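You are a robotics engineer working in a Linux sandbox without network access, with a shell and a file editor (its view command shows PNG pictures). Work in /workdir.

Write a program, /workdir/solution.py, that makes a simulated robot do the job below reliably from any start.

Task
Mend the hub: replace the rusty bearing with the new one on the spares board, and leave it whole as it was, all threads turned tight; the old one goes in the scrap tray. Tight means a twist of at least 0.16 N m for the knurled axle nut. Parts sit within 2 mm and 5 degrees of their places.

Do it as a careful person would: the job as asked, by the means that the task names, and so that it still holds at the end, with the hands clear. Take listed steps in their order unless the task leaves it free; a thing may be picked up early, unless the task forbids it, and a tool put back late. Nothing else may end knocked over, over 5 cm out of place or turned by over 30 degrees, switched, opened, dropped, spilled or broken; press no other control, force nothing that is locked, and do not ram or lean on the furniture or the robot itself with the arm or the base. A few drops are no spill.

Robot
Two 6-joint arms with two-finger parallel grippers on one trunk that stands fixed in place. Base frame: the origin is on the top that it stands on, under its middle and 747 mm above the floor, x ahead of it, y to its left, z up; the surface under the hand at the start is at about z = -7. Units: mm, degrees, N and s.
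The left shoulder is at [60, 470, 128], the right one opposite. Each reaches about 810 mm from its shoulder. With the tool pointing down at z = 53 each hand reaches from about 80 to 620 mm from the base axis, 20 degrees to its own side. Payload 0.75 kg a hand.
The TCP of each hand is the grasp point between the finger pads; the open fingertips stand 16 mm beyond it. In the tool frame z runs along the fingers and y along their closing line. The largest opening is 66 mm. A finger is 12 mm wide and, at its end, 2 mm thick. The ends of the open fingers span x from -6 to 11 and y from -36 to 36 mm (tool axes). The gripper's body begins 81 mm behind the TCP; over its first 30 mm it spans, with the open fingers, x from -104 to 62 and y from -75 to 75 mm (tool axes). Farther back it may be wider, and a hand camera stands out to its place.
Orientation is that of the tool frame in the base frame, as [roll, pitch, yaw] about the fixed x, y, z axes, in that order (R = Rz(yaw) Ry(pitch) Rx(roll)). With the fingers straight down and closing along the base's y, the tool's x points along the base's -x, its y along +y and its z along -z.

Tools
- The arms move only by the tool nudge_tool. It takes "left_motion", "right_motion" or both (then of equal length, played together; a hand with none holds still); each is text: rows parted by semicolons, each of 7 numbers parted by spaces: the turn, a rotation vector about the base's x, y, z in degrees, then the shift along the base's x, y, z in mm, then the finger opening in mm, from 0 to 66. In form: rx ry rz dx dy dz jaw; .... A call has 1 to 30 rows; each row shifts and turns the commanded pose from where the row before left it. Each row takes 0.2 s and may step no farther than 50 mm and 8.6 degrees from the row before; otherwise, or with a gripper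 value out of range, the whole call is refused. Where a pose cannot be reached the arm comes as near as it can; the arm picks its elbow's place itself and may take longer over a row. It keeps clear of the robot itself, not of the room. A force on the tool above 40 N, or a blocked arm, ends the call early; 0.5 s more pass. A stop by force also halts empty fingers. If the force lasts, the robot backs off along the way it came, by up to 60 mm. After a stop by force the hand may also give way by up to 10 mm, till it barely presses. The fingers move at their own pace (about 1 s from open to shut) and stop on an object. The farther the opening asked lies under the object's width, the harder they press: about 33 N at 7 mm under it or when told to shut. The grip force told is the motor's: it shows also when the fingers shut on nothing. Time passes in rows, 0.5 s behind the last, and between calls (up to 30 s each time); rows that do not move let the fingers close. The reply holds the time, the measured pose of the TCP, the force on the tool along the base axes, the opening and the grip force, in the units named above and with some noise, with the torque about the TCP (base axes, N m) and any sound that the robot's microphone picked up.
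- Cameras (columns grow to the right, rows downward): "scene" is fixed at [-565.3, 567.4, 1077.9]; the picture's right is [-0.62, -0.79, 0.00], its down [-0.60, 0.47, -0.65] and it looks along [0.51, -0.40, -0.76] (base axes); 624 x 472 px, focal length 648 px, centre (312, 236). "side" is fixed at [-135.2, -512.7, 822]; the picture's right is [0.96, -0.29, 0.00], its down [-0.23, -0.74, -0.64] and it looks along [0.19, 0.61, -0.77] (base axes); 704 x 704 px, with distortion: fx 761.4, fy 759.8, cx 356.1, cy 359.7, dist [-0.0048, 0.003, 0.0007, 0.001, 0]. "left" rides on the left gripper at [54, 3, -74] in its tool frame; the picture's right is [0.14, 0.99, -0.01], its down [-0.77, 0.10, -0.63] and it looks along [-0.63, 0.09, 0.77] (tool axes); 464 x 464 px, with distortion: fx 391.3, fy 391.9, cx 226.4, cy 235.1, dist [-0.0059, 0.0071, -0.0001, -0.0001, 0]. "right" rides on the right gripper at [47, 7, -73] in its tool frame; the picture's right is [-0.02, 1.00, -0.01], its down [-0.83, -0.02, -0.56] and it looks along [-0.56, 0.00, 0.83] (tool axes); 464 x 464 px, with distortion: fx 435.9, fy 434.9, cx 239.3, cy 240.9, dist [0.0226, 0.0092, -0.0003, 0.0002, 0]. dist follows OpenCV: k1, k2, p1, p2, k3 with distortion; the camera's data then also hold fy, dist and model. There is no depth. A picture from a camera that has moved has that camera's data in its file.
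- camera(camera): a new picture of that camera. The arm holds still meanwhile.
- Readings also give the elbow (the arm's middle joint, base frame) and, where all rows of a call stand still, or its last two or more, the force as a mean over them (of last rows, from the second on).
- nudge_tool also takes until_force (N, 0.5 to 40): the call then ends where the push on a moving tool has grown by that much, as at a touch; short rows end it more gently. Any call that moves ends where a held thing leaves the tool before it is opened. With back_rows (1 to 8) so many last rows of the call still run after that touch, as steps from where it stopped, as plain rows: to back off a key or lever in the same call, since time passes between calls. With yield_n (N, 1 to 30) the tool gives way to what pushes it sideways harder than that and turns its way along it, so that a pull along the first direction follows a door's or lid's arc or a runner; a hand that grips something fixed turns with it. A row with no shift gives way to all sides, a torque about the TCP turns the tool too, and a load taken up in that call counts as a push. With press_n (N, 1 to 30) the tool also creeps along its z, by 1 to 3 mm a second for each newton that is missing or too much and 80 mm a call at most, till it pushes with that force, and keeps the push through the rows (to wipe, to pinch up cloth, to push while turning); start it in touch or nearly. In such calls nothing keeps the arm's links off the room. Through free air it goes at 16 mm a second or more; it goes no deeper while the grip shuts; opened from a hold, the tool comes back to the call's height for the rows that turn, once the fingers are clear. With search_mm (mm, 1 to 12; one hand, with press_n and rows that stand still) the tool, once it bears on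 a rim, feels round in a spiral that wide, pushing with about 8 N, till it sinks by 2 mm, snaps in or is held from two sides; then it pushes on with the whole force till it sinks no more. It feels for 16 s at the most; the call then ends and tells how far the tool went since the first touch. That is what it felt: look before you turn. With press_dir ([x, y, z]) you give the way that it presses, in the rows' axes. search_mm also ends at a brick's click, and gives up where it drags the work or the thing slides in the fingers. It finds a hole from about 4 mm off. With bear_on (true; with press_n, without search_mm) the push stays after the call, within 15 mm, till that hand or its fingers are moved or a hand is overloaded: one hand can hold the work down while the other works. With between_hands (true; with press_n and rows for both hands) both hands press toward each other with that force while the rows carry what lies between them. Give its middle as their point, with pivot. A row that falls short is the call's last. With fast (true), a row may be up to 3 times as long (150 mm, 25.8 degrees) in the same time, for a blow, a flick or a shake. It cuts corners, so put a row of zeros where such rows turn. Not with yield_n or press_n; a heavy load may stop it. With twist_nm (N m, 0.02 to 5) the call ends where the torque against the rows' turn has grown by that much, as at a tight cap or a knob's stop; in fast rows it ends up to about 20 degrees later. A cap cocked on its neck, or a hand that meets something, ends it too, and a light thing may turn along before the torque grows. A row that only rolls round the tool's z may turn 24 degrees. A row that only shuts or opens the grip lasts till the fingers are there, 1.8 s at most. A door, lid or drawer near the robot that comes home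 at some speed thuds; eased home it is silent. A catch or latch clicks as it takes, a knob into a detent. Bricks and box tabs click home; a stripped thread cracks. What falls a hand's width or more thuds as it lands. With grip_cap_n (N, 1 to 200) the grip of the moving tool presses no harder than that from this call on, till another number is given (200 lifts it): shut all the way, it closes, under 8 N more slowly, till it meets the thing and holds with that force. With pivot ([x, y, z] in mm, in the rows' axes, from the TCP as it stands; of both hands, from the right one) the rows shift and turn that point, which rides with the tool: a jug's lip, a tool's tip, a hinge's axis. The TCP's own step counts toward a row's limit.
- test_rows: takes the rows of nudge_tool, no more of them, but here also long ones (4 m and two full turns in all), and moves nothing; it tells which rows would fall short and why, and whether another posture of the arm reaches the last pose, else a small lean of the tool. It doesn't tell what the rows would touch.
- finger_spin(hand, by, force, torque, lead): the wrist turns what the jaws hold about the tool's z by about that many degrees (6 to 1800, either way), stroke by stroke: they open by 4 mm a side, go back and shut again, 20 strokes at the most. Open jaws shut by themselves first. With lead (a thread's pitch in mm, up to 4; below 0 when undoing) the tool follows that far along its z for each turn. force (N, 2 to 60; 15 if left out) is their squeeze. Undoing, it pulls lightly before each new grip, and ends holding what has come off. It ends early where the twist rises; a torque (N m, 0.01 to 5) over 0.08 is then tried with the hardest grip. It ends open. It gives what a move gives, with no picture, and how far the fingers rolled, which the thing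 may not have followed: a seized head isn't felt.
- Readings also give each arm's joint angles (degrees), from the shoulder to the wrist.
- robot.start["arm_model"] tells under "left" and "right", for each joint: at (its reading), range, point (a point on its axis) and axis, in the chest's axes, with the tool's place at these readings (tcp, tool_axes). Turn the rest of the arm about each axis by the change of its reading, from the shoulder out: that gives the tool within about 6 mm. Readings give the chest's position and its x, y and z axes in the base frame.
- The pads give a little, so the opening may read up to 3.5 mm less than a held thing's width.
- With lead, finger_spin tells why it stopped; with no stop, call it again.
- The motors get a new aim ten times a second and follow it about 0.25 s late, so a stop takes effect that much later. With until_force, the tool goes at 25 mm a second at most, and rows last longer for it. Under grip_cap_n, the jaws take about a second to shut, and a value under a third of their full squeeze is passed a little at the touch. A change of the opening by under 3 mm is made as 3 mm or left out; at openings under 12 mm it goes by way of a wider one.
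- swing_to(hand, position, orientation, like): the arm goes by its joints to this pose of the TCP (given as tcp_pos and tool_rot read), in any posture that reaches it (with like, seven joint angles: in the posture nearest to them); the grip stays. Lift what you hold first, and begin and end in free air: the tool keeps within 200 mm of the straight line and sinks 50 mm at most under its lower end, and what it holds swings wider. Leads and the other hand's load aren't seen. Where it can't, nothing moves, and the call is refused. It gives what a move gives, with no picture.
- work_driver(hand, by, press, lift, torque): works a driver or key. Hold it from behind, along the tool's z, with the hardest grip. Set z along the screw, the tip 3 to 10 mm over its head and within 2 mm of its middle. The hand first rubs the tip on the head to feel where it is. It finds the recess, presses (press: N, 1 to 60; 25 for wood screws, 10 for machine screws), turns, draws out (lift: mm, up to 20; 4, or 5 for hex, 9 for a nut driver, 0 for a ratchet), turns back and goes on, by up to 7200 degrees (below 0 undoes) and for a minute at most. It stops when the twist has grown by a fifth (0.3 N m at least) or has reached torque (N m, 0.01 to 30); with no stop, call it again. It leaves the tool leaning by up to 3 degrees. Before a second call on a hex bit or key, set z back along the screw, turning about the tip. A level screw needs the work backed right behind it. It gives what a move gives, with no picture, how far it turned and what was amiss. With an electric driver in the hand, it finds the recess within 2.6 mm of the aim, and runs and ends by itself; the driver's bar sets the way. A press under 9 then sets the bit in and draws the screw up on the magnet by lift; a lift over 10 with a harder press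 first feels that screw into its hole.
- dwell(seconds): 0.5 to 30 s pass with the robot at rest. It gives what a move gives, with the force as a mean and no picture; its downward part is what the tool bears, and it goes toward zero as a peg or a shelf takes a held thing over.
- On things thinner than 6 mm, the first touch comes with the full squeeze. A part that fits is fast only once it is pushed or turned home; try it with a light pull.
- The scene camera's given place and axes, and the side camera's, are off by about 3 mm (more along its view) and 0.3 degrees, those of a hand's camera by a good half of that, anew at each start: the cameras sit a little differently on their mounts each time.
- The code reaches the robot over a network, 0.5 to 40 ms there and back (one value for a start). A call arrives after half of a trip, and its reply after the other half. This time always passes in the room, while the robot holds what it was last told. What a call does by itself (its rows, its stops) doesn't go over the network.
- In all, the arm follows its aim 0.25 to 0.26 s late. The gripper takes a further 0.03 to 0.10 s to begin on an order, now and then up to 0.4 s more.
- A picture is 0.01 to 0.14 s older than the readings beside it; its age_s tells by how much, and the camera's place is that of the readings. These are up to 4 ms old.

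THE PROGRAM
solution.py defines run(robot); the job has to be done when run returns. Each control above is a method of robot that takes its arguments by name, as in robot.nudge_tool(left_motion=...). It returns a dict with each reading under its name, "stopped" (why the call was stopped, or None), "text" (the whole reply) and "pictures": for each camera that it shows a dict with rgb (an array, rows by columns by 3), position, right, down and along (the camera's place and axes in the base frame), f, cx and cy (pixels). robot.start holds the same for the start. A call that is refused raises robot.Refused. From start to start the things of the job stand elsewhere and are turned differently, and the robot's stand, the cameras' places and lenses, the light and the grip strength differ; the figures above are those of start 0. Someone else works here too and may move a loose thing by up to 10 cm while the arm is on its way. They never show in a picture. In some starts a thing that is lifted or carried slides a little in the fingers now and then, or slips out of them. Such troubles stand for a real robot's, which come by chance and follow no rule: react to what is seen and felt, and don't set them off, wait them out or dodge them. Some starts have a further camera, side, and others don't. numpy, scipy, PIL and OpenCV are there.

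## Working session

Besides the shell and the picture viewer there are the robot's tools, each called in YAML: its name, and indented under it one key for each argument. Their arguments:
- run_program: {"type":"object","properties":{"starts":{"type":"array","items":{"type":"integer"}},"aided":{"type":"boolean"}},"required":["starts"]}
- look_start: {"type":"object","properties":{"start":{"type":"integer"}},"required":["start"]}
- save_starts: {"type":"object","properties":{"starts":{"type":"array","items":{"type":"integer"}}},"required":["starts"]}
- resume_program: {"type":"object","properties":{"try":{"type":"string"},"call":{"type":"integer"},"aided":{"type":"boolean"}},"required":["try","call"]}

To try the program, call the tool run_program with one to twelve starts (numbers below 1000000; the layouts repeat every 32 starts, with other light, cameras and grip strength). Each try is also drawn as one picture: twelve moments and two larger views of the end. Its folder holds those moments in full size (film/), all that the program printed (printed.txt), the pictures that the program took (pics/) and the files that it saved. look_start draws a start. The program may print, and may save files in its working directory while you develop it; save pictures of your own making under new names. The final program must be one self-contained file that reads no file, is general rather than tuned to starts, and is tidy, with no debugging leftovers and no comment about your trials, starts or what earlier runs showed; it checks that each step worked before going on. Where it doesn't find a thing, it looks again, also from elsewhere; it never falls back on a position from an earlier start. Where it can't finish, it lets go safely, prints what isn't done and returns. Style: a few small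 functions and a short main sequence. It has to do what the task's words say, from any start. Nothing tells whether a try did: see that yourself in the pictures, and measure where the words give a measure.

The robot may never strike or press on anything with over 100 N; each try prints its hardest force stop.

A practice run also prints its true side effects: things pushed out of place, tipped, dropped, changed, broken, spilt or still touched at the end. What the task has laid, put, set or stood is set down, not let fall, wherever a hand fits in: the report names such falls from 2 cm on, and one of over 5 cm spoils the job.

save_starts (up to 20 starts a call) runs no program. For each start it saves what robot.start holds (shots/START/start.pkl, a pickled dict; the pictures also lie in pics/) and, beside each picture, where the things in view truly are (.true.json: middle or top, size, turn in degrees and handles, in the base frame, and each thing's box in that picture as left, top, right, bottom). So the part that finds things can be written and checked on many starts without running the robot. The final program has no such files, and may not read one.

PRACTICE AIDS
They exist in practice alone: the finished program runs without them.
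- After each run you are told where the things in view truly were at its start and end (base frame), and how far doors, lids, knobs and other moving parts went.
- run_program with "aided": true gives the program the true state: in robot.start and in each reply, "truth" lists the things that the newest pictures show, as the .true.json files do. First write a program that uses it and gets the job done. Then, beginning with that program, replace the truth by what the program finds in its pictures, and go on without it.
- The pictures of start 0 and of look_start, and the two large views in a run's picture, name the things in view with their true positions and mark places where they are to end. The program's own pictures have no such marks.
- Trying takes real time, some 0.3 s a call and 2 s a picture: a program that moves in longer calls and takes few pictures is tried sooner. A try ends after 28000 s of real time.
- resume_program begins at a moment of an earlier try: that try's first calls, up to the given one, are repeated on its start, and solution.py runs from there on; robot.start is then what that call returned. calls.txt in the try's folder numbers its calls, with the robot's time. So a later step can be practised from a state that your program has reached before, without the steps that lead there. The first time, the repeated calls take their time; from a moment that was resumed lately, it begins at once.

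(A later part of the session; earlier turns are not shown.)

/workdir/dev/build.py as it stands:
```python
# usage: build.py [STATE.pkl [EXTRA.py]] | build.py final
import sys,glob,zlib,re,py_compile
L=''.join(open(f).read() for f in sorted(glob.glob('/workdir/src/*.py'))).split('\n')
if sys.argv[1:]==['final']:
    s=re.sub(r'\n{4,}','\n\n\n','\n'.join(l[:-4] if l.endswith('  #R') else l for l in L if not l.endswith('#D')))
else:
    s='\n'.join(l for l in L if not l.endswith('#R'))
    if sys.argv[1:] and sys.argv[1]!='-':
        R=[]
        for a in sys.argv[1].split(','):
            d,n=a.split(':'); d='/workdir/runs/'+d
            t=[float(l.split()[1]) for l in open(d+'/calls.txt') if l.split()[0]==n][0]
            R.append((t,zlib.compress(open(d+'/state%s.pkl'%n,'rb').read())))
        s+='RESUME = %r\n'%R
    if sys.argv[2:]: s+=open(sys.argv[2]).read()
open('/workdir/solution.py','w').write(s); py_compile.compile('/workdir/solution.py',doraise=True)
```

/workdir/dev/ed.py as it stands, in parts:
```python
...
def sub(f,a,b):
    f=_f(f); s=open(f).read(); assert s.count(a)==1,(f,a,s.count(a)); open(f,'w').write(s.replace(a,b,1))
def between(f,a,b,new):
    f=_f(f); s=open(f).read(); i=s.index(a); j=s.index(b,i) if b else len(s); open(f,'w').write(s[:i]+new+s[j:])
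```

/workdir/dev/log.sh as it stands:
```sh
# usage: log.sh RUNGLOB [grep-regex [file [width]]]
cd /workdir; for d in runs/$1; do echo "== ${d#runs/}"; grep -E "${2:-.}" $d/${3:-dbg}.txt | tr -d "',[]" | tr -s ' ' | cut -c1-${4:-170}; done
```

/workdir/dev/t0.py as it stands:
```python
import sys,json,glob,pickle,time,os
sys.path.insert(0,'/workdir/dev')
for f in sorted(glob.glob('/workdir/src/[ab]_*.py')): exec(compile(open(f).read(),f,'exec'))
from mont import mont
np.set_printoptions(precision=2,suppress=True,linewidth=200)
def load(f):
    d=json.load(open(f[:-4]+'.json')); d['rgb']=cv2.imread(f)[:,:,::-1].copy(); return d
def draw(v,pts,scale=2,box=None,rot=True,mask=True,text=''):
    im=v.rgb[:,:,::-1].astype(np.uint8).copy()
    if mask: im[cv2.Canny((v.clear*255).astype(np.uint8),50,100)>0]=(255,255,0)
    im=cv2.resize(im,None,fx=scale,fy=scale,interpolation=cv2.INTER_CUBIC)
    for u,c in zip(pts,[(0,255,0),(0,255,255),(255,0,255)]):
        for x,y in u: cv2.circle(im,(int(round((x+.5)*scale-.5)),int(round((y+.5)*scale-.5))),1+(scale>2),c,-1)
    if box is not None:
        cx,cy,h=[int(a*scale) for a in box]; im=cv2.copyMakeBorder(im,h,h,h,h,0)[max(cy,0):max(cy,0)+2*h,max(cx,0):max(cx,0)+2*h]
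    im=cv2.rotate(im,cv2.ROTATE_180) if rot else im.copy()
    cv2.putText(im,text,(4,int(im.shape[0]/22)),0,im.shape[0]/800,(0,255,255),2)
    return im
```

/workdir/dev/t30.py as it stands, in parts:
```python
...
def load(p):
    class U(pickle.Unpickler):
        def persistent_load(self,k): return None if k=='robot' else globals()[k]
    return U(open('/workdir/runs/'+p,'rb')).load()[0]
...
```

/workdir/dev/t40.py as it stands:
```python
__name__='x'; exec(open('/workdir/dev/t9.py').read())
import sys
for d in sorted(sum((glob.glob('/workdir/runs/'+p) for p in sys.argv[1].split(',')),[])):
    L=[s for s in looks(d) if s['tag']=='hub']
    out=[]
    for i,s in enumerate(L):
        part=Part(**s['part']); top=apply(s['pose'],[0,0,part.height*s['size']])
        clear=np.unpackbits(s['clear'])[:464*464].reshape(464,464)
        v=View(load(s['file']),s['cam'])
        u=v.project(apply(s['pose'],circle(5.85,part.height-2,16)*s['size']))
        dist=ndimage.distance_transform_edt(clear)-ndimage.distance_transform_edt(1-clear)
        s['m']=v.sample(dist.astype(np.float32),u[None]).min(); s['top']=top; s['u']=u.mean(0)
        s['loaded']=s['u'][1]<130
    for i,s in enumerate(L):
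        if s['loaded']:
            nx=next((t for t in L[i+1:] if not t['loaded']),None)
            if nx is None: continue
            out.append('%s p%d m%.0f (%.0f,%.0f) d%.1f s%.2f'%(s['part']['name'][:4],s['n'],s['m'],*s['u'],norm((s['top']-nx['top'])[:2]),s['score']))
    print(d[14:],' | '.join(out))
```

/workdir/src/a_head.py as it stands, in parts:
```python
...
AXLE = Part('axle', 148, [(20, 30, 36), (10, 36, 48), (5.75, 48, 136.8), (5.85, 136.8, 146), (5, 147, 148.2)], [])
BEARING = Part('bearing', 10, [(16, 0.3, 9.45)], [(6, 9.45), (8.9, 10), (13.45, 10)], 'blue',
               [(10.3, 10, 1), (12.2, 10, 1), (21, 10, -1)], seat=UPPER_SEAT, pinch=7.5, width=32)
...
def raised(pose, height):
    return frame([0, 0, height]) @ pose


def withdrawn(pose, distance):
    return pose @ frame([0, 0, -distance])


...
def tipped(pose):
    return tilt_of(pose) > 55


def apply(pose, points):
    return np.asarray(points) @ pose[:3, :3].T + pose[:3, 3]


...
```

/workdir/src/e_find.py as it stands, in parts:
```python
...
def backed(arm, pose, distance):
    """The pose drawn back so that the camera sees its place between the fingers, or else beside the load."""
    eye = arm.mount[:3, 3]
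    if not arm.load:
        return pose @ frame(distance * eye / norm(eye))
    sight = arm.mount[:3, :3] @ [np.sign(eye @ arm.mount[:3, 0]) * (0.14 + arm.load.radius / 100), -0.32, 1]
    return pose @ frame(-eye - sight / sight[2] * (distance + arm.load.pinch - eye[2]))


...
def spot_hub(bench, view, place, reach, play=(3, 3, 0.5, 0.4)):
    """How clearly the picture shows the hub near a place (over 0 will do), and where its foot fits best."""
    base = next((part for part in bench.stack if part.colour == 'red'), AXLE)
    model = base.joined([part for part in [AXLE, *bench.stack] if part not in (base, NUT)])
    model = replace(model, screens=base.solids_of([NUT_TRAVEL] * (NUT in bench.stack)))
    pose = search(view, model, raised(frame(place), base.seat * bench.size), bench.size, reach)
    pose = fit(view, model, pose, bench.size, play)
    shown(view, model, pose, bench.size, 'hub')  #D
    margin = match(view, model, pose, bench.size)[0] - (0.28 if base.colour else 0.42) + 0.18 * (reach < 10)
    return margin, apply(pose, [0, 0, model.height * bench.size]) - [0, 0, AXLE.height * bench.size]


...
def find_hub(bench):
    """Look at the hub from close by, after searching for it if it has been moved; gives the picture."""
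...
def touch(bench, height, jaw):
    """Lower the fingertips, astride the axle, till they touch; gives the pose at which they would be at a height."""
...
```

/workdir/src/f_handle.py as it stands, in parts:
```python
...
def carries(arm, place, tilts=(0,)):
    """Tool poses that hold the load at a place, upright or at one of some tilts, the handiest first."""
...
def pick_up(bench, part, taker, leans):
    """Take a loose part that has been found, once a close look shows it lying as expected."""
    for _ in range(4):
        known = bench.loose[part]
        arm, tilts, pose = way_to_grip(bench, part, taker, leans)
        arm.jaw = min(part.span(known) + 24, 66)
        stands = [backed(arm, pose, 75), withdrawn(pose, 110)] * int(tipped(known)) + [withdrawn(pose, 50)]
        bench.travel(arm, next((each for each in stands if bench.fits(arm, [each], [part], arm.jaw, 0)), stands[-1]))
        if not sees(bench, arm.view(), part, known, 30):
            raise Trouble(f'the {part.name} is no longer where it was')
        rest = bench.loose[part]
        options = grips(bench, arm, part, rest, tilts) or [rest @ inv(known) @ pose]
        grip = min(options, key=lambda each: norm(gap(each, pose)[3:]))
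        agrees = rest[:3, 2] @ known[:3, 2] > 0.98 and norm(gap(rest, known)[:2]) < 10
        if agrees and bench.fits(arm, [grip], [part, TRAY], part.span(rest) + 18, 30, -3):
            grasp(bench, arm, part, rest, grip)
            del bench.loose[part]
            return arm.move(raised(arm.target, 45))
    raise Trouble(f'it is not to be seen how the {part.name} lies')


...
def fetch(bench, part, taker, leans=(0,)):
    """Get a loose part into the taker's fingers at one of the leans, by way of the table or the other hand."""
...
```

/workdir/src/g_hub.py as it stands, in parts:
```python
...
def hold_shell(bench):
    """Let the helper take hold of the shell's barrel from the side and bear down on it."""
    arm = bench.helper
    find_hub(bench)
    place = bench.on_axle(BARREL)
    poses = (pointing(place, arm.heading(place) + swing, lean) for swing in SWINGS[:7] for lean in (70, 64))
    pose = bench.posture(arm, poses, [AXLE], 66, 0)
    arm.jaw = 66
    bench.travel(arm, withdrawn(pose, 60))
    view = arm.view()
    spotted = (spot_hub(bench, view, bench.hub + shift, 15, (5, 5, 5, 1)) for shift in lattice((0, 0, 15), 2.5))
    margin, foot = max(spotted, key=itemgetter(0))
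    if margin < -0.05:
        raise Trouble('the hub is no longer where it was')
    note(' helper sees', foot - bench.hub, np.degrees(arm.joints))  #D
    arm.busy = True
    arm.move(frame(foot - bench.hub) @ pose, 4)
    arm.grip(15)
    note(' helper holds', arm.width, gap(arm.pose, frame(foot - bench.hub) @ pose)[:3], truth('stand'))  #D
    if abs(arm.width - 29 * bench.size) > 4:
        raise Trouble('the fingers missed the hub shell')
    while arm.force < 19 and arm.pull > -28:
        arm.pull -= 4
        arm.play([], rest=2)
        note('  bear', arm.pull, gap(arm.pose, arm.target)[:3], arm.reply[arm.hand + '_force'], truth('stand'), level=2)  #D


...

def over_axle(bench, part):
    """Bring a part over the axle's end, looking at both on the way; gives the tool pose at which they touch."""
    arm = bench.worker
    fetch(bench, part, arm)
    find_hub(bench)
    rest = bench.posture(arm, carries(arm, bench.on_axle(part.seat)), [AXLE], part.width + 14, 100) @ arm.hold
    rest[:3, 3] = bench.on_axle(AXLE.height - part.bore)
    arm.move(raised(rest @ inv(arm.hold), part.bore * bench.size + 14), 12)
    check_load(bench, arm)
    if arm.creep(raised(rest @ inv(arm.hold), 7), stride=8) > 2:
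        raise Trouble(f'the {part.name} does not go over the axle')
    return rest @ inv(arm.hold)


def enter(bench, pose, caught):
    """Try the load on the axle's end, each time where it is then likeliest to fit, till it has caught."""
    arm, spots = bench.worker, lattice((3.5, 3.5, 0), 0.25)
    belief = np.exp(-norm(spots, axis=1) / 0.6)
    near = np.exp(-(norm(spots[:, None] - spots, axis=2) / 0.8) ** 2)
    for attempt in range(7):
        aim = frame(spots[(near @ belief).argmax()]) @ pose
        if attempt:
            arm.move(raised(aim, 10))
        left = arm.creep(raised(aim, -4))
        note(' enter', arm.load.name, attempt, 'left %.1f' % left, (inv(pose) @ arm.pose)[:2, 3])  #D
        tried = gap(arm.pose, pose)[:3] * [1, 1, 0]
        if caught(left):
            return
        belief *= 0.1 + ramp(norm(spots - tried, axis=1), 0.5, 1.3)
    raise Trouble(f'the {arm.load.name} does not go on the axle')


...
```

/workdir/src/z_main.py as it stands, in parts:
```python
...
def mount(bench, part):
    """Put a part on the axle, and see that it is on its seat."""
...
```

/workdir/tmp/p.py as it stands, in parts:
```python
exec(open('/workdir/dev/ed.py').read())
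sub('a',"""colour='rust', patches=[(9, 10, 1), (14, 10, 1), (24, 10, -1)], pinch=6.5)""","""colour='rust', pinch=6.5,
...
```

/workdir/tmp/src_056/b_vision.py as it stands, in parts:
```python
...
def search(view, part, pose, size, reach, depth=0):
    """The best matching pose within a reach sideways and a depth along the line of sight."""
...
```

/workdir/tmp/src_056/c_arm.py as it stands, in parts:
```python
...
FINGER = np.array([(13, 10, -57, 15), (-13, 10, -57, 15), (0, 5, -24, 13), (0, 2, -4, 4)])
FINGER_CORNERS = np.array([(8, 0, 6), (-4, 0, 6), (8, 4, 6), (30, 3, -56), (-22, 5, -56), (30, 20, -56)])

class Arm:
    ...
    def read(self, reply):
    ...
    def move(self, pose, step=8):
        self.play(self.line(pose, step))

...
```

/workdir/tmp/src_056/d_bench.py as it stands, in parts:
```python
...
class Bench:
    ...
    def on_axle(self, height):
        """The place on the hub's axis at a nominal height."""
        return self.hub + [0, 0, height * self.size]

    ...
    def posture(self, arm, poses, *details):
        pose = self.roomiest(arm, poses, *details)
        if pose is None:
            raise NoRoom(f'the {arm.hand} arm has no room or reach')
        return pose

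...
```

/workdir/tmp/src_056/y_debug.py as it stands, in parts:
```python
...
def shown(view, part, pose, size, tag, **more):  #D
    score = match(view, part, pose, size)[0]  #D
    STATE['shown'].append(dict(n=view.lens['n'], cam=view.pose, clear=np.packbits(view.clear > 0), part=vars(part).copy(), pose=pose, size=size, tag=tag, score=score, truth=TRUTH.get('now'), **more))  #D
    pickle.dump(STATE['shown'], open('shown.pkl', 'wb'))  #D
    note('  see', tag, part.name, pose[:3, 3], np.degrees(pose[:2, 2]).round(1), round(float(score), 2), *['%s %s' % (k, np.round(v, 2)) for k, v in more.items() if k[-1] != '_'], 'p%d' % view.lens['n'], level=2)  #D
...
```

View /workdir/tmp/m.png

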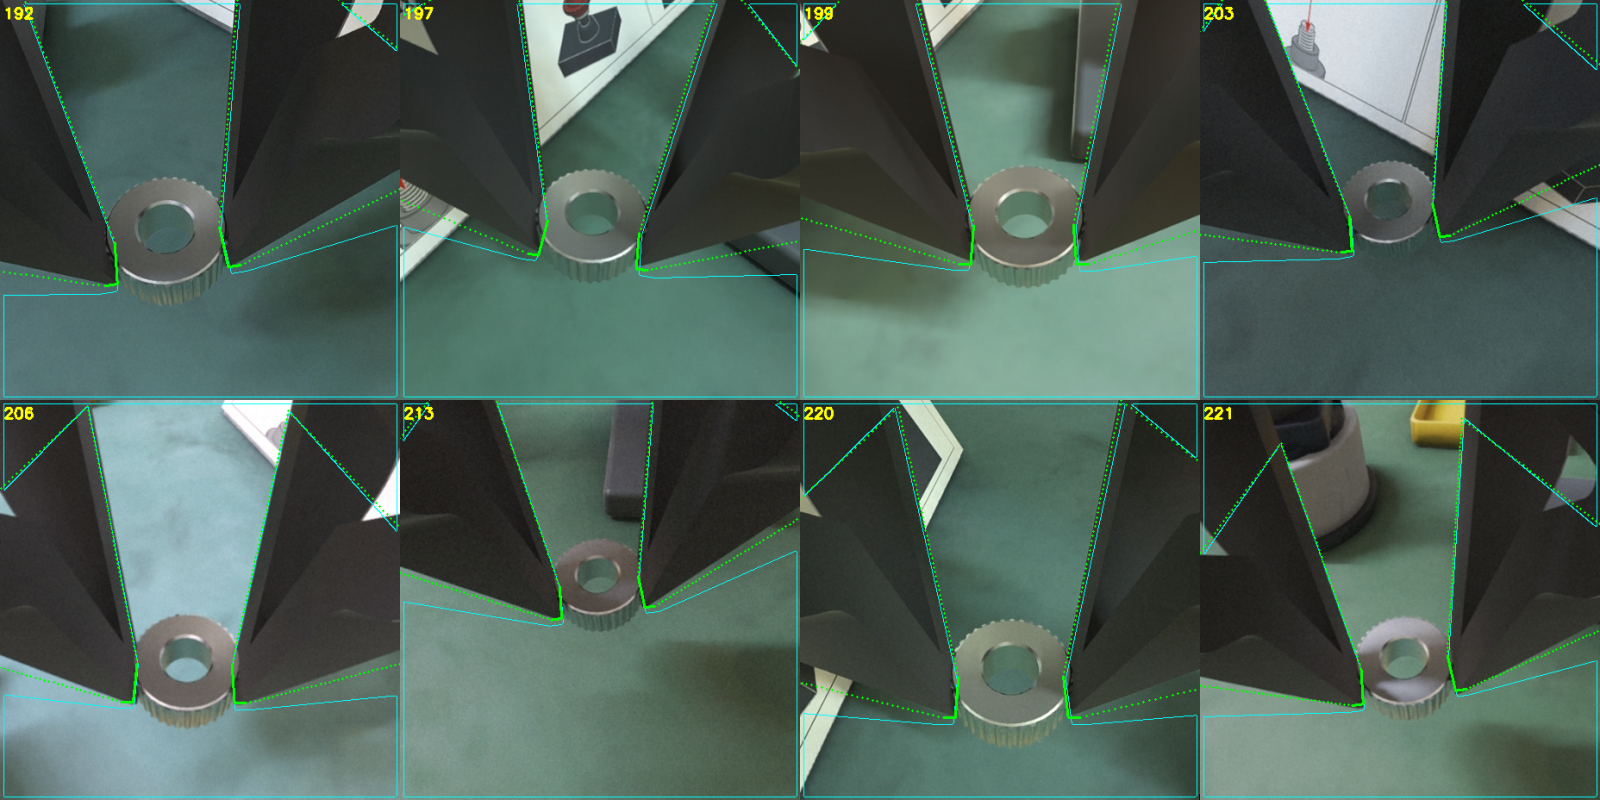

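```bash
cd /workdir; cat > dev/t42.py <<'EOF'
import pickle,glob,numpy as np
for d in sorted(glob.glob('/workdir/runs/0[456]*')):
    try: L=pickle.load(open(d+'/shown.pkl','rb'))
    except Exception: continue
    o=[]
    for s in L:
        if s['tag']!='hub' or not s['truth']: continue
        t=[x for x in s['truth'] if x['name']=='axle stand']
        e=np.linalg.norm(np.array(t[0]['centre'][:2])-s['pose'][:2,3]) if t else -1
        if (e>25 or e<0) or s['score']<0.3: o.append('%s p%d e%.0f s%.2f'%(s['part']['name'][:4],s['n'],e,s['score']))
    if o: print(d[14:],' | '.join(o[:8]))
EOF
python3 dev/t42.py | cut -c1-260 | head -50
```

```text
040_start10 hub  p22 e6 s0.22 | hub  p23 e6 s0.27 | hub  p25 e6 s0.29 | hub  p26 e5 s0.22 | hub  p27 e5 s0.24 | hub  p110 e5 s0.18 | hub  p111 e5 s0.23 | hub  p112 e5 s0.25
040_start25 hub  p84 e14 s0.17
049_start21 axle p53 e33 s0.03 | axle p54 e58 s0.17 | axle p57 e279 s0.22 | axle p58 e131 s0.11 | axle p59 e203 s0.21 | axle p60 e65 s0.17 | axle p61 e142 s0.21 | axle p62 e2 s0.05
049_start31 axle p66 e251 s0.02 | axle p69 e71 s0.19 | axle p70 e141 s0.10 | axle p71 e189 s0.23 | axle p77 e370 s0.01 | axle p80 e213 s0.15 | axle p81 e182 s0.08 | axle p82 e185 s0.23
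050_start40 hub  p24 e1 s0.30 | hub  p84 e1 s0.27
050_start42 hub  p24 e6 s0.08 | hub  p26 e6 s0.07 | hub  p28 e6 s0.05 | hub  p30 e6 s0.06 | hub  p32 e6 s0.04 | hub  p34 e6 s0.06
052_start42 hub  p1 e6 s0.07 | hub  p2 e6 s0.10 | hub  p3 e6 s0.10 | hub  p4 e6 s0.08 | hub  p5 e6 s0.10 | hub  p6 e5 s0.09 | hub  p9 e4 s0.16 | hub  p27 e5 s0.25
054_start50 hub  p38 e20 s0.23 | hub  p40 e13 s0.16 | hub  p42 e21 s0.23 | hub  p44 e20 s0.23 | hub  p46 e19 s0.23 | hub  p48 e21 s0.26
056_start113 hub  p35 e12 s0.14 | hub  p35 e6 s0.10 | hub  p35 e2 s0.15 | hub  p35 e10 s0.20 | hub  p35 e12 s0.27 | hub  p35 e11 s0.23 | hub  p35 e19 s0.23 | hub  p35 e25 s0.19
056_start118 hub  p37 e8 s0.10 | hub  p37 e6 s0.12 | hub  p37 e3 s0.13 | hub  p37 e12 s0.20 | hub  p37 e4 s0.20 | hub  p37 e15 s0.24 | hub  p37 e18 s0.13 | hub  p37 e21 s0.08
056_start123 hub  p39 e15 s0.05 | hub  p39 e11 s0.08 | hub  p39 e4 s0.13 | hub  p39 e13 s0.17 | hub  p39 e18 s0.18 | hub  p39 e12 s0.15 | hub  p39 e20 s0.11 | hub  p39 e12 s0.06
057_start145 hub  p35 e13 s0.07 | hub  p35 e2 s0.16 | hub  p35 e2 s0.16 | hub  p35 e8 s0.18 | hub  p35 e15 s0.26 | hub  p35 e24 s0.23 | hub  p35 e21 s0.11 | hub  p35 e10 s0.00
057_start155 hub  p39 e17 s0.01 | hub  p39 e4 s0.10 | hub  p39 e5 s0.12 | hub  p39 e15 s0.21 | hub  p39 e23 s0.20 | hub  p39 e6 s0.09 | hub  p39 e13 s0.02 | hub  p39 e13 s0.05
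057_start177 hub  p35 e20 s0.05 | hub  p35 e10 s0.10 | hub  p35 e2 s0.10 | hub  p35 e11 s0.13 | hub  p35 e11 s0.13 | hub  p35 e9 s0.26 | hub  p35 e16 s0.20 | hub  p35 e21 s0.22
057_start187 hub  p39 e8 s0.08 | hub  p39 e3 s0.12 | hub  p39 e3 s0.11 | hub  p39 e14 s0.15 | hub  p39 e11 s0.26 | hub  p39 e19 s0.21 | hub  p39 e16 s0.17 | hub  p39 e13 s0.04
060_start193 hub  p37 e26 s0.00 | hub  p37 e13 s0.04 | hub  p37 e1 s0.10 | hub  p37 e7 s0.08 | hub  p37 e19 s0.23 | hub  p37 e16 s0.29 | hub  p37 e18 s0.25 | hub  p37 e18 s0.08
060_start198 hub  p37 e22 s0.07 | hub  p37 e6 s0.06 | hub  p37 e5 s0.13 | hub  p37 e9 s0.19 | hub  p37 e14 s0.18 | hub  p37 e11 s0.28 | hub  p37 e19 s0.22 | hub  p37 e16 s0.17
060_start202 hub  p37 e17 s0.01 | hub  p37 e6 s0.12 | hub  p37 e8 s0.16 | hub  p37 e8 s0.19 | hub  p37 e16 s0.30 | hub  p37 e20 s0.17 | hub  p37 e17 s0.13 | hub  p37 e5 s0.04
061_start220 hub  p24 e11 s0.16 | hub  p25 e11 s0.24 | hub  p26 e11 s0.30 | hub  p27 e11 s0.21 | hub  p28 e11 s0.23 | hub  p31 e11 s0.29 | hub  p36 e11 s0.29
```

```bash
cd /workdir; cat > dev/t43.py <<'EOF'
__name__='x'; exec(open('/workdir/dev/t9.py').read())
import re
for d in sorted(glob.glob('/workdir/runs/0[56]*')):
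    try: L=pickle.load(open(d+'/shown.pkl','rb'))
    except Exception: continue
    byn={}
    for s in L: byn[(s['tag'],s['n'])]=s
    hubs=[]; hand=None; seqs=[]
    for l in open(d+'/all.txt'):
        m=re.search(r'see (hub|hand) .* p(\d+)$',l)
        if m:
            s=byn[(m[1],int(m[2]))]
            if m[1]=='hub': hubs.append(apply(s['pose'],[0,0,s['part']['height']*s['size']]))
            else: hand=s
        m=re.search(r' enter (.*) (\d+) left (\S+) \[(.*)\]',l)
        if m and hand:
            if m[2]=='0': seqs.append(dict(name=m[1],k=len(hubs)-1,R=hand['tool_'][:3,:3],t=[]))
            seqs[-1]['t'].append((float(m[3]),np.array(m[4].split(),float)))
    for q in seqs:
        k=q['k']
        if k<1 or k+1>=len(hubs): continue
        pr=((hubs[k-1]-hubs[k])*[1,1,0]@q['R'])[:2]; nx=((hubs[k+1]-hubs[k])*[1,1,0]@q['R'])[:2]
        if len(q['t'])>1 or norm(pr)>1.0: print(d[14:],q['name'],len(q['t']),'last',q['t'][-1][0],q['t'][-1][1],'prior',pr,'next',nx)
EOF
python3 dev/t43.py
```

```text
050_start32 new bearing 1 last -0.6 [ 0.33 -0.01] prior [ 1.45 -0.98] next [ 0.7  -0.23]
050_start33 axle nut 1 last 2.0 [-1.32 -0.42] prior [-0.56 -1.17] next [-0.4  -0.85]
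050_start35 new bearing 1 last -2.4 [-0.2  -0.55] prior [ 2.31 -0.99] next [0.18 0.09]
050_start35 hub shell 3 last 0.1 [ 0.8  -1.18] prior [ 1.61 -0.48] next [ 0.88 -0.28]
050_start35 dust cap 2 last -0.7 [ 0.14 -0.57] prior [ 0.67 -0.09] next [ 0.12 -0.36]
050_start36 new bearing 1 last -0.6 [-0.18 -0.22] prior [ 1.79 -0.77] next [ 0.34 -0.44]
050_start36 spacer tube 2 last -0.3 [0.22 0.45] prior [ 0.69 -0.27] next [ 0.82 -0.11]
050_start38 new bearing 5 last -1.7 [ 1.16 -0.59] prior [ 0.92 -0.86] next [-0.05 -0.16]
050_start38 dust cap 2 last -0.2 [ 0.28 -0.36] prior [ 1.18 -0.26] next [ 1.39 -0.03]
050_start38 axle nut 1 last 3.8 [-1.26  0.06] prior [1.4  0.22] next [0.97 0.08]
050_start43 new bearing 1 last -0.2 [-0.8   0.19] prior [0.63 1.91] next [-0.18  0.29]
050_start43 hub shell 1 last -0.3 [-0.56  0.55] prior [-1.16  0.73] next [-1.14  0.98]
054_start47 axle nut 1 last 2.0 [ 0.87 -1.06] prior [-1.02 -1.2 ] next [-0.39 -0.73]
054_start48 new bearing 1 last -0.8 [-0.52 -0.24] prior [-0.26 -1.47] next [-0.3  -0.71]
054_start51 new bearing 2 last -0.5 [ 0.24 -0.36] prior [-0.26 -0.52] next [-0.71 -0.52]
054_start53 new bearing 1 last -0.1 [0.39 0.41] prior [2.85 2.17] next [1.16 1.07]
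054_start53 spacer tube 2 last -0.0 [-0.12  0.31] prior [1.21 0.97] next [1.38 0.58]
054_start53 hub shell 2 last 0.0 [-0.13  0.36] prior [2.11 0.44] next [1.68 0.73]
054_start53 dust cap 1 last 0.7 [0.23 0.42] prior [1.08 0.72] next [1.2  0.38]
054_start53 axle nut 1 last 5.6 [0.07 0.21] prior [1.26 0.4 ] next [0.59 0.56]
054_start60 hub shell 2 last 0.1 [-0.29 -1.  ] prior [-0.7 -0.9] next [-0.96 -0.54]
054_start62 new bearing 1 last 0.3 [0.33 0.35] prior [1.78 1.23] next [0.21 0.46]
054_start63 new bearing 1 last 0.3 [ 0.31 -0.  ] prior [ 0.74 -0.79] next [-0.27  0.12]
054_start63 axle nut 1 last 6.4 [0.77 0.29] prior [-1.05  0.23] next [-0.34  0.1 ]
056_start118 axle nut 1 last 3.6 [-1.35  0.27] prior [-0.96 -0.71] next [0.06 0.16]
057_start177 new bearing 1 last -0.1 [-0.4  -0.94] prior [-0.54 -0.92] next [-0.57 -0.84]
060_start192 new bearing 1 last -0.4 [-0.25 -0.47] prior [ 1.31 -1.13] next [ 0.48 -0.32]
060_start194 hub shell 1 last -0.2 [-0.95 -0.92] prior [-0.8  -0.74] next [-0.81 -0.79]
060_start195 new bearing 1 last -0.1 [-0.53 -0.35] prior [ 0.6 -1.1] next [-0.3   0.02]
060_start196 new bearing 1 last 0.1 [ 0.22 -0.32] prior [ 0.69 -1.18] next [-0.02 -0.34]
060_start196 hub shell 1 last -0.3 [ 0.43 -0.34] prior [ 0.96 -0.31] next [ 0.58 -0.48]
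060_start197 new bearing 2 last -1.5 [ 0.11 -1.01] prior [ 3.5  -0.91] next [ 0.79 -1.32]
060_start197 spacer tube 1 last -0.5 [-0.16 -0.74] prior [ 1.25 -1.  ] next [ 1.28 -0.68]
060_start197 hub shell 1 last 1.0 [-0.68  0.3 ] prior [ 1.5  -1.86] next [ 1.72 -1.95]
060_start197 dust cap 2 last -0.3 [-0.58 -1.5 ] prior [ 1.23 -1.01] next [0.61 0.13]
060_start199 new bearing 1 last -1.3 [-0.27  0.54] prior [1.32 1.54] next [0.26 0.66]
060_start199 hub shell 4 last 0.3 [-1.57  1.24] prior [-0.82  0.95] next [-0.99  1.01]
060_start200 new bearing 1 last -0.4 [0.17 0.03] prior [0.12 1.01] next [0.29 0.56]
060_start201 new bearing 1 last 0.3 [ 0.03 -0.5 ] prior [2.77 0.71] next [ 1.12 -0.53]
060_start201 spacer tube 1 last -0.2 [0.48 0.49] prior [ 1.08 -0.17] next [ 0.97 -0.01]
060_start201 hub shell 7 last -1.4 [ 1.27 -0.39] prior [ 1.67 -0.67] next [ 0.44 -0.38]
060_start201 dust cap 1 last 0.2 [ 0.37 -0.09] prior [ 1.06 -0.38] next [ 0.95 -0.34]
061_start197 new bearing 2 last 0.2 [-0.02 -1.23] prior [ 2.8  -1.14] next [ 0.95 -1.42]
061_start197 spacer tube 1 last 0.1 [ 0.38 -0.59] prior [ 1.39 -0.96] next [ 1.58 -1.19]
061_start197 hub shell 4 last -0.3 [ 0.2  -2.24] prior [ 1.42 -2.47] next [ 0.78 -2.48]
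061_start197 dust cap 1 last -0.9 [ 0.15 -1.16] prior [ 0.63 -1.18] next [ 0.93 -1.1 ]
061_start197 axle nut 1 last 1.9 [-0.41 -1.13] prior [ 0.77 -0.84] next [ 0.85 -0.86]
061_start206 new bearing 1 last 0.1 [0.32 0.35] prior [0.61 1.  ] next [0.71 0.36]
061_start206 hub shell 7 last 5.0 [ 0.18 -1.72] prior [1.64 0.59] next [ 0.8  -0.28]
061_start206 hub shell 2 last -0.7 [1.05 0.21] prior [-0.55  0.64] next [1.01 0.68]
061_start206 axle nut 1 last 6.0 [0.39 0.06] prior [0.84 0.6 ] next [0.68 0.56]
061_start208 new bearing 1 last -0.3 [ 0.07 -0.35] prior [-0.04 -1.11] next [-0.29 -0.37]
061_start213 new bearing 1 last 0.1 [ 0.2  -0.65] prior [ 0.04 -1.29] next [ 0.53 -0.9 ]
061_start213 spacer tube 2 last -1.6 [-0.21 -0.03] prior [ 0.57 -0.88] next [ 0.1  -0.59]
061_start216 new bearing 1 last -0.2 [ 0.26 -0.04] prior [0.94 0.94] next [ 0.1 -0.3]
061_start216 spacer tube 2 last -1.5 [ 0.32 -0.14] prior [ 0.28 -0.03] next [0.52 0.09]
061_start216 hub shell 2 last 0.1 [0.2  0.05] prior [0.36 0.13] next [ 0.31 -0.  ]
061_start220 new bearing 1 last 0.4 [-0.46  0.26] prior [1.37 0.71] next [0.02 0.42]
061_start221 new bearing 7 last 4.9 [-1.96  0.66] prior [-3.45  2.61] next [-0.92 -0.47]
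061_start221 new bearing 7 last 5.4 [-1.51  0.58] prior [0.77 0.69] next [0.95 2.12]
061_start221 new bearing 7 last 5.2 [-0.92 -1.25] prior [-1.88 -1.36] next [-1.84  0.03]
061_start221 new bearing 5 last -2.6 [-1.09  1.46] prior [1.79 0.46] next [-2.04  1.86]
061_start221 hub shell 1 last 0.2 [-0.94  1.78] prior [-1.42  2.14] next [-1.6   2.16]
061_start223 new bearing 1 last -1.0 [-0.4   0.13] prior [-0.74 -0.69] next [-0.51 -0.13]
061_start223 hub shell 1 last -0.1 [-0.84 -0.5 ] prior [-1.08 -0.8 ] next [-1.1  -0.53]
```

```bash
cd /workdir; cp -r src tmp/src_061; cat > tmp/e1.py <<'EOF'
exec(open('/workdir/dev/ed.py').read())
sub('c',"np.array([(8, 0, 6), (-4, 0, 6), (8, 4, 6), (30, 3, -56), (-22, 5, -56), (30, 20, -56)])","np.array([(7.5, 0, 6), (-4, 0, 6), (7.5, 3, 6), (26, 3, -56), (-22, 5, -56), (26, 20, -56)])")
sub('e',"""    sight = arm.mount[:3, :3] @ [np.sign(eye @ arm.mount[:3, 0]) * (0.14 + arm.load.radius / 100), -0.32, 1]
""","""    x, y, z = inv(arm.mount)[:3, 3]
    sight = arm.mount[:3, :3] @ [-np.sign(x) * (0.14 + arm.load.radius / 100), min(y / z - 0.15, -0.32), 1]
""")
sub('e',"- (0.28 if base.colour else 0.42) + 0.18 * (reach < 10)","- (0.22 if base.colour else 0.42) * (1 if reach > 10 else 0.5)")
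sub('g',"    if margin < -0.05:","    if margin < 0:")
sub('f',"""        stands = [backed(arm, pose, 75), withdrawn(pose, 110)] * int(tipped(known)) + [withdrawn(pose, 50)]
""","""        bulky = tipped(known) or part.radius > BEARING.radius
        stands = [backed(arm, pose, 75), withdrawn(pose, 110)] * int(bulky) + [withdrawn(pose, 50)]
""")
between('g','def over_axle(','    arm.move(raised(rest @ inv(arm.hold), part.bore','''def over_axle(bench, part):
    """Bring a part over the axle's end, as seen without it and past it; gives the tool pose at which they touch."""
    arm = bench.worker
    if not arm.load:
        find_hub(bench)
    before = bench.hub
    fetch(bench, part, arm)
    find_hub(bench)
    seen, bench.hub = bench.hub, before if norm(bench.hub - before) < 5 else bench.hub
    rest = bench.posture(arm, carries(arm, bench.on_axle(part.seat)), [AXLE], part.width + 14, 100) @ arm.hold
    rest[:3, 3] = bench.on_axle(AXLE.height - part.bore) + (seen - bench.hub) / 2
''')
sub('g',"""    belief = np.exp(-norm(spots, axis=1) / 0.6)
""","""    doubt = (bench.hub - (pose @ arm.hold)[:3, 3]) * [1, 1, 0]
    belief = np.exp(-(norm(spots - doubt, axis=1) + norm(spots + doubt, axis=1)) / 1.2)
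""")
EOF
python3 tmp/e1.py; cat dev/ed.py; grep -n -A22 'def over_axle' src/g_hub.py; ls runs/061_start220/state* runs/061_start221/state*; grep STEP runs/061_start221/dbg.txt | cut -c1-60; grep STEP runs/061_start206/dbg.txt | cut -c1-60;  grep STEP runs/061_start220/dbg.txt | cut -c1-60
```

```text
import glob
def _f(f): return glob.glob('/workdir/src/%s_*.py'%f)[0] if len(f)==1 else f
def sub(f,a,b):
    f=_f(f); s=open(f).read(); assert s.count(a)==1,(f,a,s.count(a)); open(f,'w').write(s.replace(a,b,1))
def between(f,a,b,new):
    f=_f(f); s=open(f).read(); i=s.index(a); j=s.index(b,i) if b else len(s); open(f,'w').write(s[:i]+new+s[j:])
88:def over_axle(bench, part):
89-    """Bring a part over the axle's end, as seen without it and past it; gives the tool pose at which they touch."""
90-    arm = bench.worker
91-    if not arm.load:
92-        find_hub(bench)
93-    before = bench.hub
94-    fetch(bench, part, arm)
95-    find_hub(bench)
96-    seen, bench.hub = bench.hub, before if norm(bench.hub - before) < 5 else bench.hub
97-    rest = bench.posture(arm, carries(arm, bench.on_axle(part.seat)), [AXLE], part.width + 14, 100) @ arm.hold
98-    rest[:3, 3] = bench.on_axle(AXLE.height - part.bore) + (seen - bench.hub) / 2
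99-    arm.move(raised(rest @ inv(arm.hold), part.bore * bench.size + 14), 12)
100-    check_load(bench, arm)
101-    if arm.creep(raised(rest @ inv(arm.hold), 7), stride=8) > 2:
102-        raise Trouble(f'the {part.name} does not go over the axle')
103-    return rest @ inv(arm.hold)
104-
105-
106-def enter(bench, pose, caught):
107-    """Try the load on the axle's end, each time where it is then likeliest to fit, till it has caught."""
108-    arm, spots = bench.worker, lattice((3.5, 3.5, 0), 0.25)
109-    doubt = (bench.hub - (pose @ arm.hold)[:3, 3]) * [1, 1, 0]
110-    belief = np.exp(-(norm(spots - doubt, axis=1) + norm(spots + doubt, axis=1)) / 1.2)
runs/061_start220/state2.pkl
runs/061_start220/state204.pkl
runs/061_start220/state259.pkl
runs/061_start220/state262.pkl
runs/061_start220/state32.pkl
runs/061_start220/state330.pkl
runs/061_start220/state400.pkl
runs/061_start220/state521.pkl
runs/061_start220/state60.pkl
runs/061_start220/state637.pkl
runs/061_start220/state702.pkl
runs/061_start220/state87.pkl
runs/061_start221/state1015.pkl
runs/061_start221/state1108.pkl
runs/061_start221/state1164.pkl
runs/061_start221/state2.pkl
runs/061_start221/state213.pkl
runs/061_start221/state265.pkl
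runs/061_start221/state268.pkl
runs/061_start221/state32.pkl
runs/061_start221/state371.pkl
runs/061_start221/state436.pkl
runs/061_start221/state573.pkl
runs/061_start221/state60.pkl
runs/061_start221/state84.pkl
runs/061_start221/state956.pkl
2/2 STEP survey [('axle st', 171, -84, 64, 0)]
32/41 STEP calibrate_helper [('axle st', 171, -84, 64, 0)]
60/92 STEP gauge_fingers [('axle st', 171, -84, 64, 0)]
84/118 STEP remove axle nut [('axle st', 171, -84, 64, 0), (
213/279 STEP remove dust cap [('axle st', 171, -84, 64, 0), 
265/337 STEP inspect_bearings [('axle st', 171, -84, 64, 0)]
268/341 STEP remove hub shell [('axle st', 171, -84, 64, 0),
307/384 STEP remove hub shell [('axle st', 171, -84, 64, 0),
371/458 STEP remove spacer tube [('axle st', 171, -84, 64, 0
436/534 STEP remove rusty bearing [('axle st', 171, -84, 64,
573/705 STEP mount new bearing [('axle st', 171, -84, 64, 0)
711/863 STEP mount new bearing [('axle st', 171, -84, 64, 0)
793/942 STEP mount new bearing [('axle st', 171, -84, 64, 0)
875/1022 STEP mount new bearing [('axle st', 171, -84, 64, 0
956/1106 STEP mount spacer tube [('axle st', 171, -84, 64, 0
1015/1173 STEP mount hub shell [('axle st', 171, -84, 64, 0)
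1108/1279 STEP mount dust cap [('axle st', 171, -84, 64, 0),
1164/1338 STEP mount axle nut [('axle st', 171, -84, 64, 0),
2/2 STEP survey [('axle st', 121, -66, 70, 0)]
32/45 STEP calibrate_helper [('axle st', 121, -66, 70, 0)]
60/99 STEP gauge_fingers [('axle st', 121, -66, 70, 0)]
82/123 STEP remove axle nut [('axle st', 121, -66, 70, 0), (
243/316 STEP remove dust cap [('axle st', 120, -66, 70, 0), 
295/373 STEP inspect_bearings [('axle st', 120, -66, 70, 0)]
298/378 STEP remove hub shell [('axle st', 120, -66, 70, 0),
363/449 STEP remove spacer tube [('axle st', 120, -66, 70, 0
427/521 STEP remove rusty bearing [('axle st', 120, -66, 70,
544/665 STEP mount new bearing [('axle st', 120, -66, 70, 0)
610/747 STEP mount spacer tube [('axle st', 120, -66, 70, 0)
670/813 STEP mount hub shell [('axle st', 120, -66, 70, 0), 
693/839 STEP mount hub shell [('axle st', 120, -66, 70, 0), 
801/950 STEP mount hub shell [('axle st', 120, -66, 70, 0), 
883/1036 STEP mount dust cap [('axle st', 120, -66, 70, 0), 
937/1093 STEP mount axle nut [('axle st', 120, -66, 70, 0), 
2/2 STEP survey [('axle st', 144, 60, 73, 0)]
32/41 STEP calibrate_helper [('axle st', 144, 60, 73, 0)]
60/96 STEP gauge_fingers [('axle st', 144, 60, 73, 0)]
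87/126 STEP remove axle nut [('axle st', 144, 60, 73, 0), ('
204/269 STEP remove dust cap [('axle st', 144, 60, 73, 0), (
259/330 STEP inspect_bearings [('axle st', 144, 60, 73, 0)]
262/335 STEP remove hub shell [('axle st', 144, 60, 73, 0), 
330/411 STEP remove spacer tube [('axle st', 144, 60, 73, 0)
400/489 STEP remove rusty bearing [('axle st', 144, 60, 73, 
521/625 STEP mount new bearing [('axle st', 144, 60, 73, 0),
637/779 STEP mount spacer tube [('axle st', 144, 60, 73, 0),
702/866 STEP mount hub shell [('axle st', 144, 60, 73, 0), (
712/897 STEP mount hub shell [('axle st', 144, 60, 73, 0), (
722/925 STEP mount hub shell [('axle st', 144, 60, 73, 0), (
732/954 STEP mount hub shell [('axle st', 144, 60, 73, 0), (
742/985 STEP mount hub shell [('axle st', 144, 60, 73, 0), (
752/1014 STEP mount hub shell [('axle st', 144, 60, 73, 0), 
```

```bash
cd /workdir; python3 dev/build.py 061_start220:521,061_start221:573,061_start206:670
```

```text
(no output)
```

resume_program:
  try: "061_start220"
  call: 521
  aided: true

```text
start 220: the program ran to its end; ended at 1285 s after 511 calls; force stops 0; side effects: none; picture: runs/062_start220/film.png
truly, at the start (base frame, mm): axle stand middle [144.0, 60.0, 73.0], turned -91.0 degrees; bearing middle [186.0, -235.0, 9.0], turned -98.0 degrees; hub shell middle [144.0, 60.0, 85.0], turned -91.0 degrees; bearing middle [144.0, 60.0, 119.0], turned -91.0 degrees; dust cap middle [144.0, 60.0, 131.0], turned -91.0 degrees; knurled axle nut middle [144.0, 60.0, 146.0], turned -98.0 degrees; rusty bearing middle [144.0, 60.0, 51.0], turned -91.0 degrees; scrap tray top [128.0, 282.0, 0.0], turned 105.0 degrees; orange t-shirt middle [380.0, 544.0, 28.0], its own corners (two of the hem,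 then the upper outer ends) [[358.0, 627.0, -2.0], [383.0, 552.0, -2.0], [286.0, 487.0, -3.0], [448.0, 607.0, -3.0]], the middle of its top edge [360.0, 452.0, -2.0], 21% lying open; hub leaflet middle [423.0, 163.0, 129.0], turned -70.0 degrees; scrap tray middle [128.0, 282.0, 7.0], turned -75.0 degrees; spares board middle [175.0, -205.0, 0.0], turned -103.0 degrees
truly, at the end (base frame, mm): axle stand middle [143.0, 62.0, 73.0], turned -93.0 degrees; hub shell middle [143.0, 62.0, 85.0], turned -92.0 degrees; bearing middle [143.0, 62.0, 119.0], turned -92.0 degrees; dust cap middle [143.0, 62.0, 131.0], turned -88.0 degrees; knurled axle nut middle [143.0, 62.0, 145.0], turned -93.0 degrees; rusty bearing middle [121.0, 282.0, 5.0], turned 6.0 degrees; scrap tray top [128.0, 283.0, 0.0], turned 105.0 degrees; orange t-shirt middle [380.0, 544.0, 28.0], its own corners (two of the hem, then the upper outer ends) [[358.0, 627.0, -2.0], [383.0, 552.0, -2.0], [286.0, 487.0, -3.0], [448.0, 607.0, -3.0]], the middle of its top edge [360.0, 452.0, -2.0], 21% lying open; hub leaflet middle [423.0, 163.0, 129.0], turned -70.0 degrees; scrap tray middle [128.0, 283.0, 7.0], turned -75.0 degrees; spares board middle [177.0, -203.0, 0.0], turned -105.0 degrees
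The hub is mended, and the rusty bearing is in the scrap tray.
```

resume_program:
  try: "061_start221"
  call: 573
  aided: true

```text
start 221: the program ran to its end; ended at 1502 s after 594 calls; force stops 0; side effects: none; picture: runs/063_start221/film.png
truly, at the start (base frame, mm): axle stand middle [171.0, -84.0, 64.0], turned -17.0 degrees; bearing middle [117.0, -301.0, -2.0], turned 144.0 degrees; hub shell middle [171.0, -84.0, 76.0], turned -17.0 degrees; bearing middle [171.0, -84.0, 107.0], turned -17.0 degrees; dust cap middle [171.0, -84.0, 118.0], turned -17.0 degrees; knurled axle nut middle [171.0, -84.0, 134.0], turned -21.0 degrees; scrap tray top [152.0, 80.0, -3.0], turned 71.0 degrees; hub leaflet middle [418.0, -131.0, 126.0], turned -118.0 degrees; spares board middle [179.0, -340.0, -3.0], turned -109.0 degrees; orange t-shirt middle [518.0, 300.0, 25.0], its own corners (two of the hem, then the upper outer ends) [[521.0, 387.0, -5.0], [523.0, 307.0, -6.0], [411.0, 273.0, -6.0], [602.0, 341.0, -6.0]], the middle of its top edge [472.0, 218.0, -5.0], 21% lying open
truly, at the end (base frame, mm): axle stand middle [171.0, -84.0, 64.0], turned -16.0 degrees; hub shell middle [171.0, -84.0, 76.0], turned -158.0 degrees; bearing middle [171.0, -84.0, 107.0], turned -158.0 degrees; dust cap middle [171.0, -83.0, 118.0], turned -18.0 degrees; knurled axle nut middle [171.0, -84.0, 131.0], turned -99.0 degrees; rusty bearing middle [167.0, 85.0, 2.0], turned -19.0 degrees; scrap tray top [151.0, 81.0, -3.0], turned 70.0 degrees; spares board middle [179.0, -340.0, -3.0], turned -109.0 degrees; orange t-shirt middle [518.0, 300.0, 25.0], its own corners (two of the hem, then the upper outer ends) [[521.0, 387.0, -5.0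], [523.0, 307.0, -6.0], [411.0, 273.0, -6.0], [602.0, 341.0, -6.0]], the middle of its top edge [472.0, 218.0, -5.0], 21% lying open; hub leaflet middle [420.0, -132.0, 126.0], turned -117.0 degrees
The hub is mended, and the rusty bearing is in the scrap tray.
```

resume_program:
  try: "061_start206"
  call: 670
  aided: true

```text
start 206: the program ran to its end; ended at 1260 s after 375 calls; force stops 0; side effects: none; picture: runs/064_start206/film.png
truly, at the start (base frame, mm): axle stand middle [121.0, -66.0, 70.0], turned -119.0 degrees; bearing middle [202.0, -278.0, 12.0], turned 144.0 degrees; hub shell middle [121.0, -66.0, 81.0], turned -119.0 degrees; bearing middle [121.0, -66.0, 113.0], turned -119.0 degrees; dust cap middle [121.0, -66.0, 124.0], turned -119.0 degrees; knurled axle nut middle [121.0, -66.0, 139.0], turned 65.0 degrees; scrap tray top [266.0, 227.0, 2.0], turned 71.0 degrees; hub leaflet middle [461.0, -107.0, 131.0], turned -96.0 degrees; spares board middle [214.0, -267.0, 3.0], turned -73.0 degrees; scrap tray middle [266.0, 227.0, 9.0], turned -109.0 degrees
truly, at the end (base frame, mm): axle stand middle [120.0, -66.0, 70.0], turned -120.0 degrees; hub shell middle [120.0, -67.0, 81.0], turned -121.0 degrees; bearing middle [121.0, -67.0, 113.0], turned -121.0 degrees; dust cap middle [121.0, -66.0, 124.0], turned -116.0 degrees; knurled axle nut middle [120.0, -66.0, 137.0], turned -112.0 degrees; rusty bearing middle [270.0, 233.0, 7.0], turned 179.0 degrees; scrap tray top [270.0, 230.0, 2.0], turned 71.0 degrees; orange t-shirt middle [522.0, 438.0, 31.0], its own corners (two of the hem, then the upper outer ends) [[515.0, 524.0, 0.0], [527.0, 446.0, 0.0], [419.0, 399.0, -1.0], [601.0, 488.0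, -1.0]], the middle of its top edge [486.0, 351.0, 0.0], 21% lying open; scrap tray middle [270.0, 230.0, 9.0], turned -109.0 degrees; spares board middle [214.0, -267.0, 3.0], turned -73.0 degrees; hub leaflet middle [461.0, -107.0, 131.0], turned -96.0 degrees
The hub is mended, and the rusty bearing is in the scrap tray.
```

```bash
cd /workdir; bash dev/log.sh '06[234]*' 'TROUB|!|Error|travel|nut end|enter' dbg 200 | grep -v 'torque grew'; python3 dev/t40.py '06[234]*' | cut -c1-330
```

```text
== 062_start220
610/749 enter new bearing 0 left -0.4 -0.36 0.05
679/840 enter spacer tube 0 left -0.8 -0.67 0.05
750/937 enter hub shell 0 left 0.3 -0.25 0.54
840/1033 enter dust cap 0 left -1.3 -0.1 -0.28
898/1096 enter axle nut 0 left 0.9 0.52 0.04
1021/1274 nut end 1.3529705318809704
== 063_start221
654/807 enter new bearing 0 left 0.4 -1.09 -0.56
714/875 enter spacer tube 0 left 6.9 -1.45 -1.37
723/883 enter spacer tube 1 left 0.1 -0.29 -0.35
772/943 ! right heard: thud stopped in row 8 (right hand): the held thing left the tool; the commanded pose is now the measured one 195.21 -106.34 234.96 1.0 1.3 0.5
772/943 TROUBLE the right arm was stopped on its way | mount:1630 slide_on:1389 over_axle:1360 move:535 play:492
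894/1161 enter hub shell 0 left -0.2 0.32 -0.41
979/1253 enter dust cap 0 left -1.0 0.58 -0.59
1033/1312 enter axle nut 0 left 5.1 0.34 -0.06
1156/1490 nut end 0.604793367704076
== 064_start206
716/866 enter hub shell 0 left 3.5 0.07 -0.16
728/877 enter hub shell 1 left 3.5 -0.47 -0.08
742/890 enter hub shell 2 left 0.2 0.72 0.02
831/983 enter dust cap 0 left -0.5 0.44 -0.37
883/1039 enter axle nut 0 left 5.5 1.09 -0.02
1034/1249 nut end 0.38574205225131664
062_start220 axle p7 m5 (372,78) d0.5 s0.65 | axle p14 m10 (334,78) d0.6 s0.68 | axle p21 m23 (421,76) d1.2 s0.69 | hub  p29 m17 (375,75) d0.4 s0.39 | hub  p36 m9 (361,75) d1.0 s0.37 | hub  p39 m54 (219,79) d1.5 s0.16 | hub  p40 m79 (217,106) d1.7 s0.22 | hub  p41 m78 (222,106) d1.1 s0.22 | hub  p42 m77 (214,110) d1.4 s0.20 | hu
063_start221 axle p7 m-4 (356,97) d1.0 s0.58 | axle p14 m9 (333,94) d0.6 s0.68 | axle p21 m4 (404,99) d1.3 s0.57 | axle p34 m8 (405,95) d0.9 s0.61 | hub  p42 m6 (362,95) d0.5 s0.65 | hub  p49 m-5 (347,100) d0.5 s0.64 | hub  p52 m70 (219,92) d1.8 s0.53 | hub  p53 m71 (221,118) d1.4 s0.57 | hub  p54 m70 (218,115) d1.8 s0.57 | hub 
064_start206 axle p4 m28 (53,90) d1.1 s0.64 | hub  p12 m19 (98,92) d1.1 s0.63 | hub  p19 m15 (115,88) d1.4 s0.57 | hub  p22 m65 (247,89) d1.6 s0.47 | hub  p23 m77 (249,110) d1.9 s0.56 | hub  p24 m75 (248,112) d1.9 s0.58 | hub  p25 m75 (249,115) d1.6 s0.58 | hub  p26 m75 (248,117) d1.7 s0.58 | hub  p27 m74 (247,118) d1.5 s0.58 | 
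```

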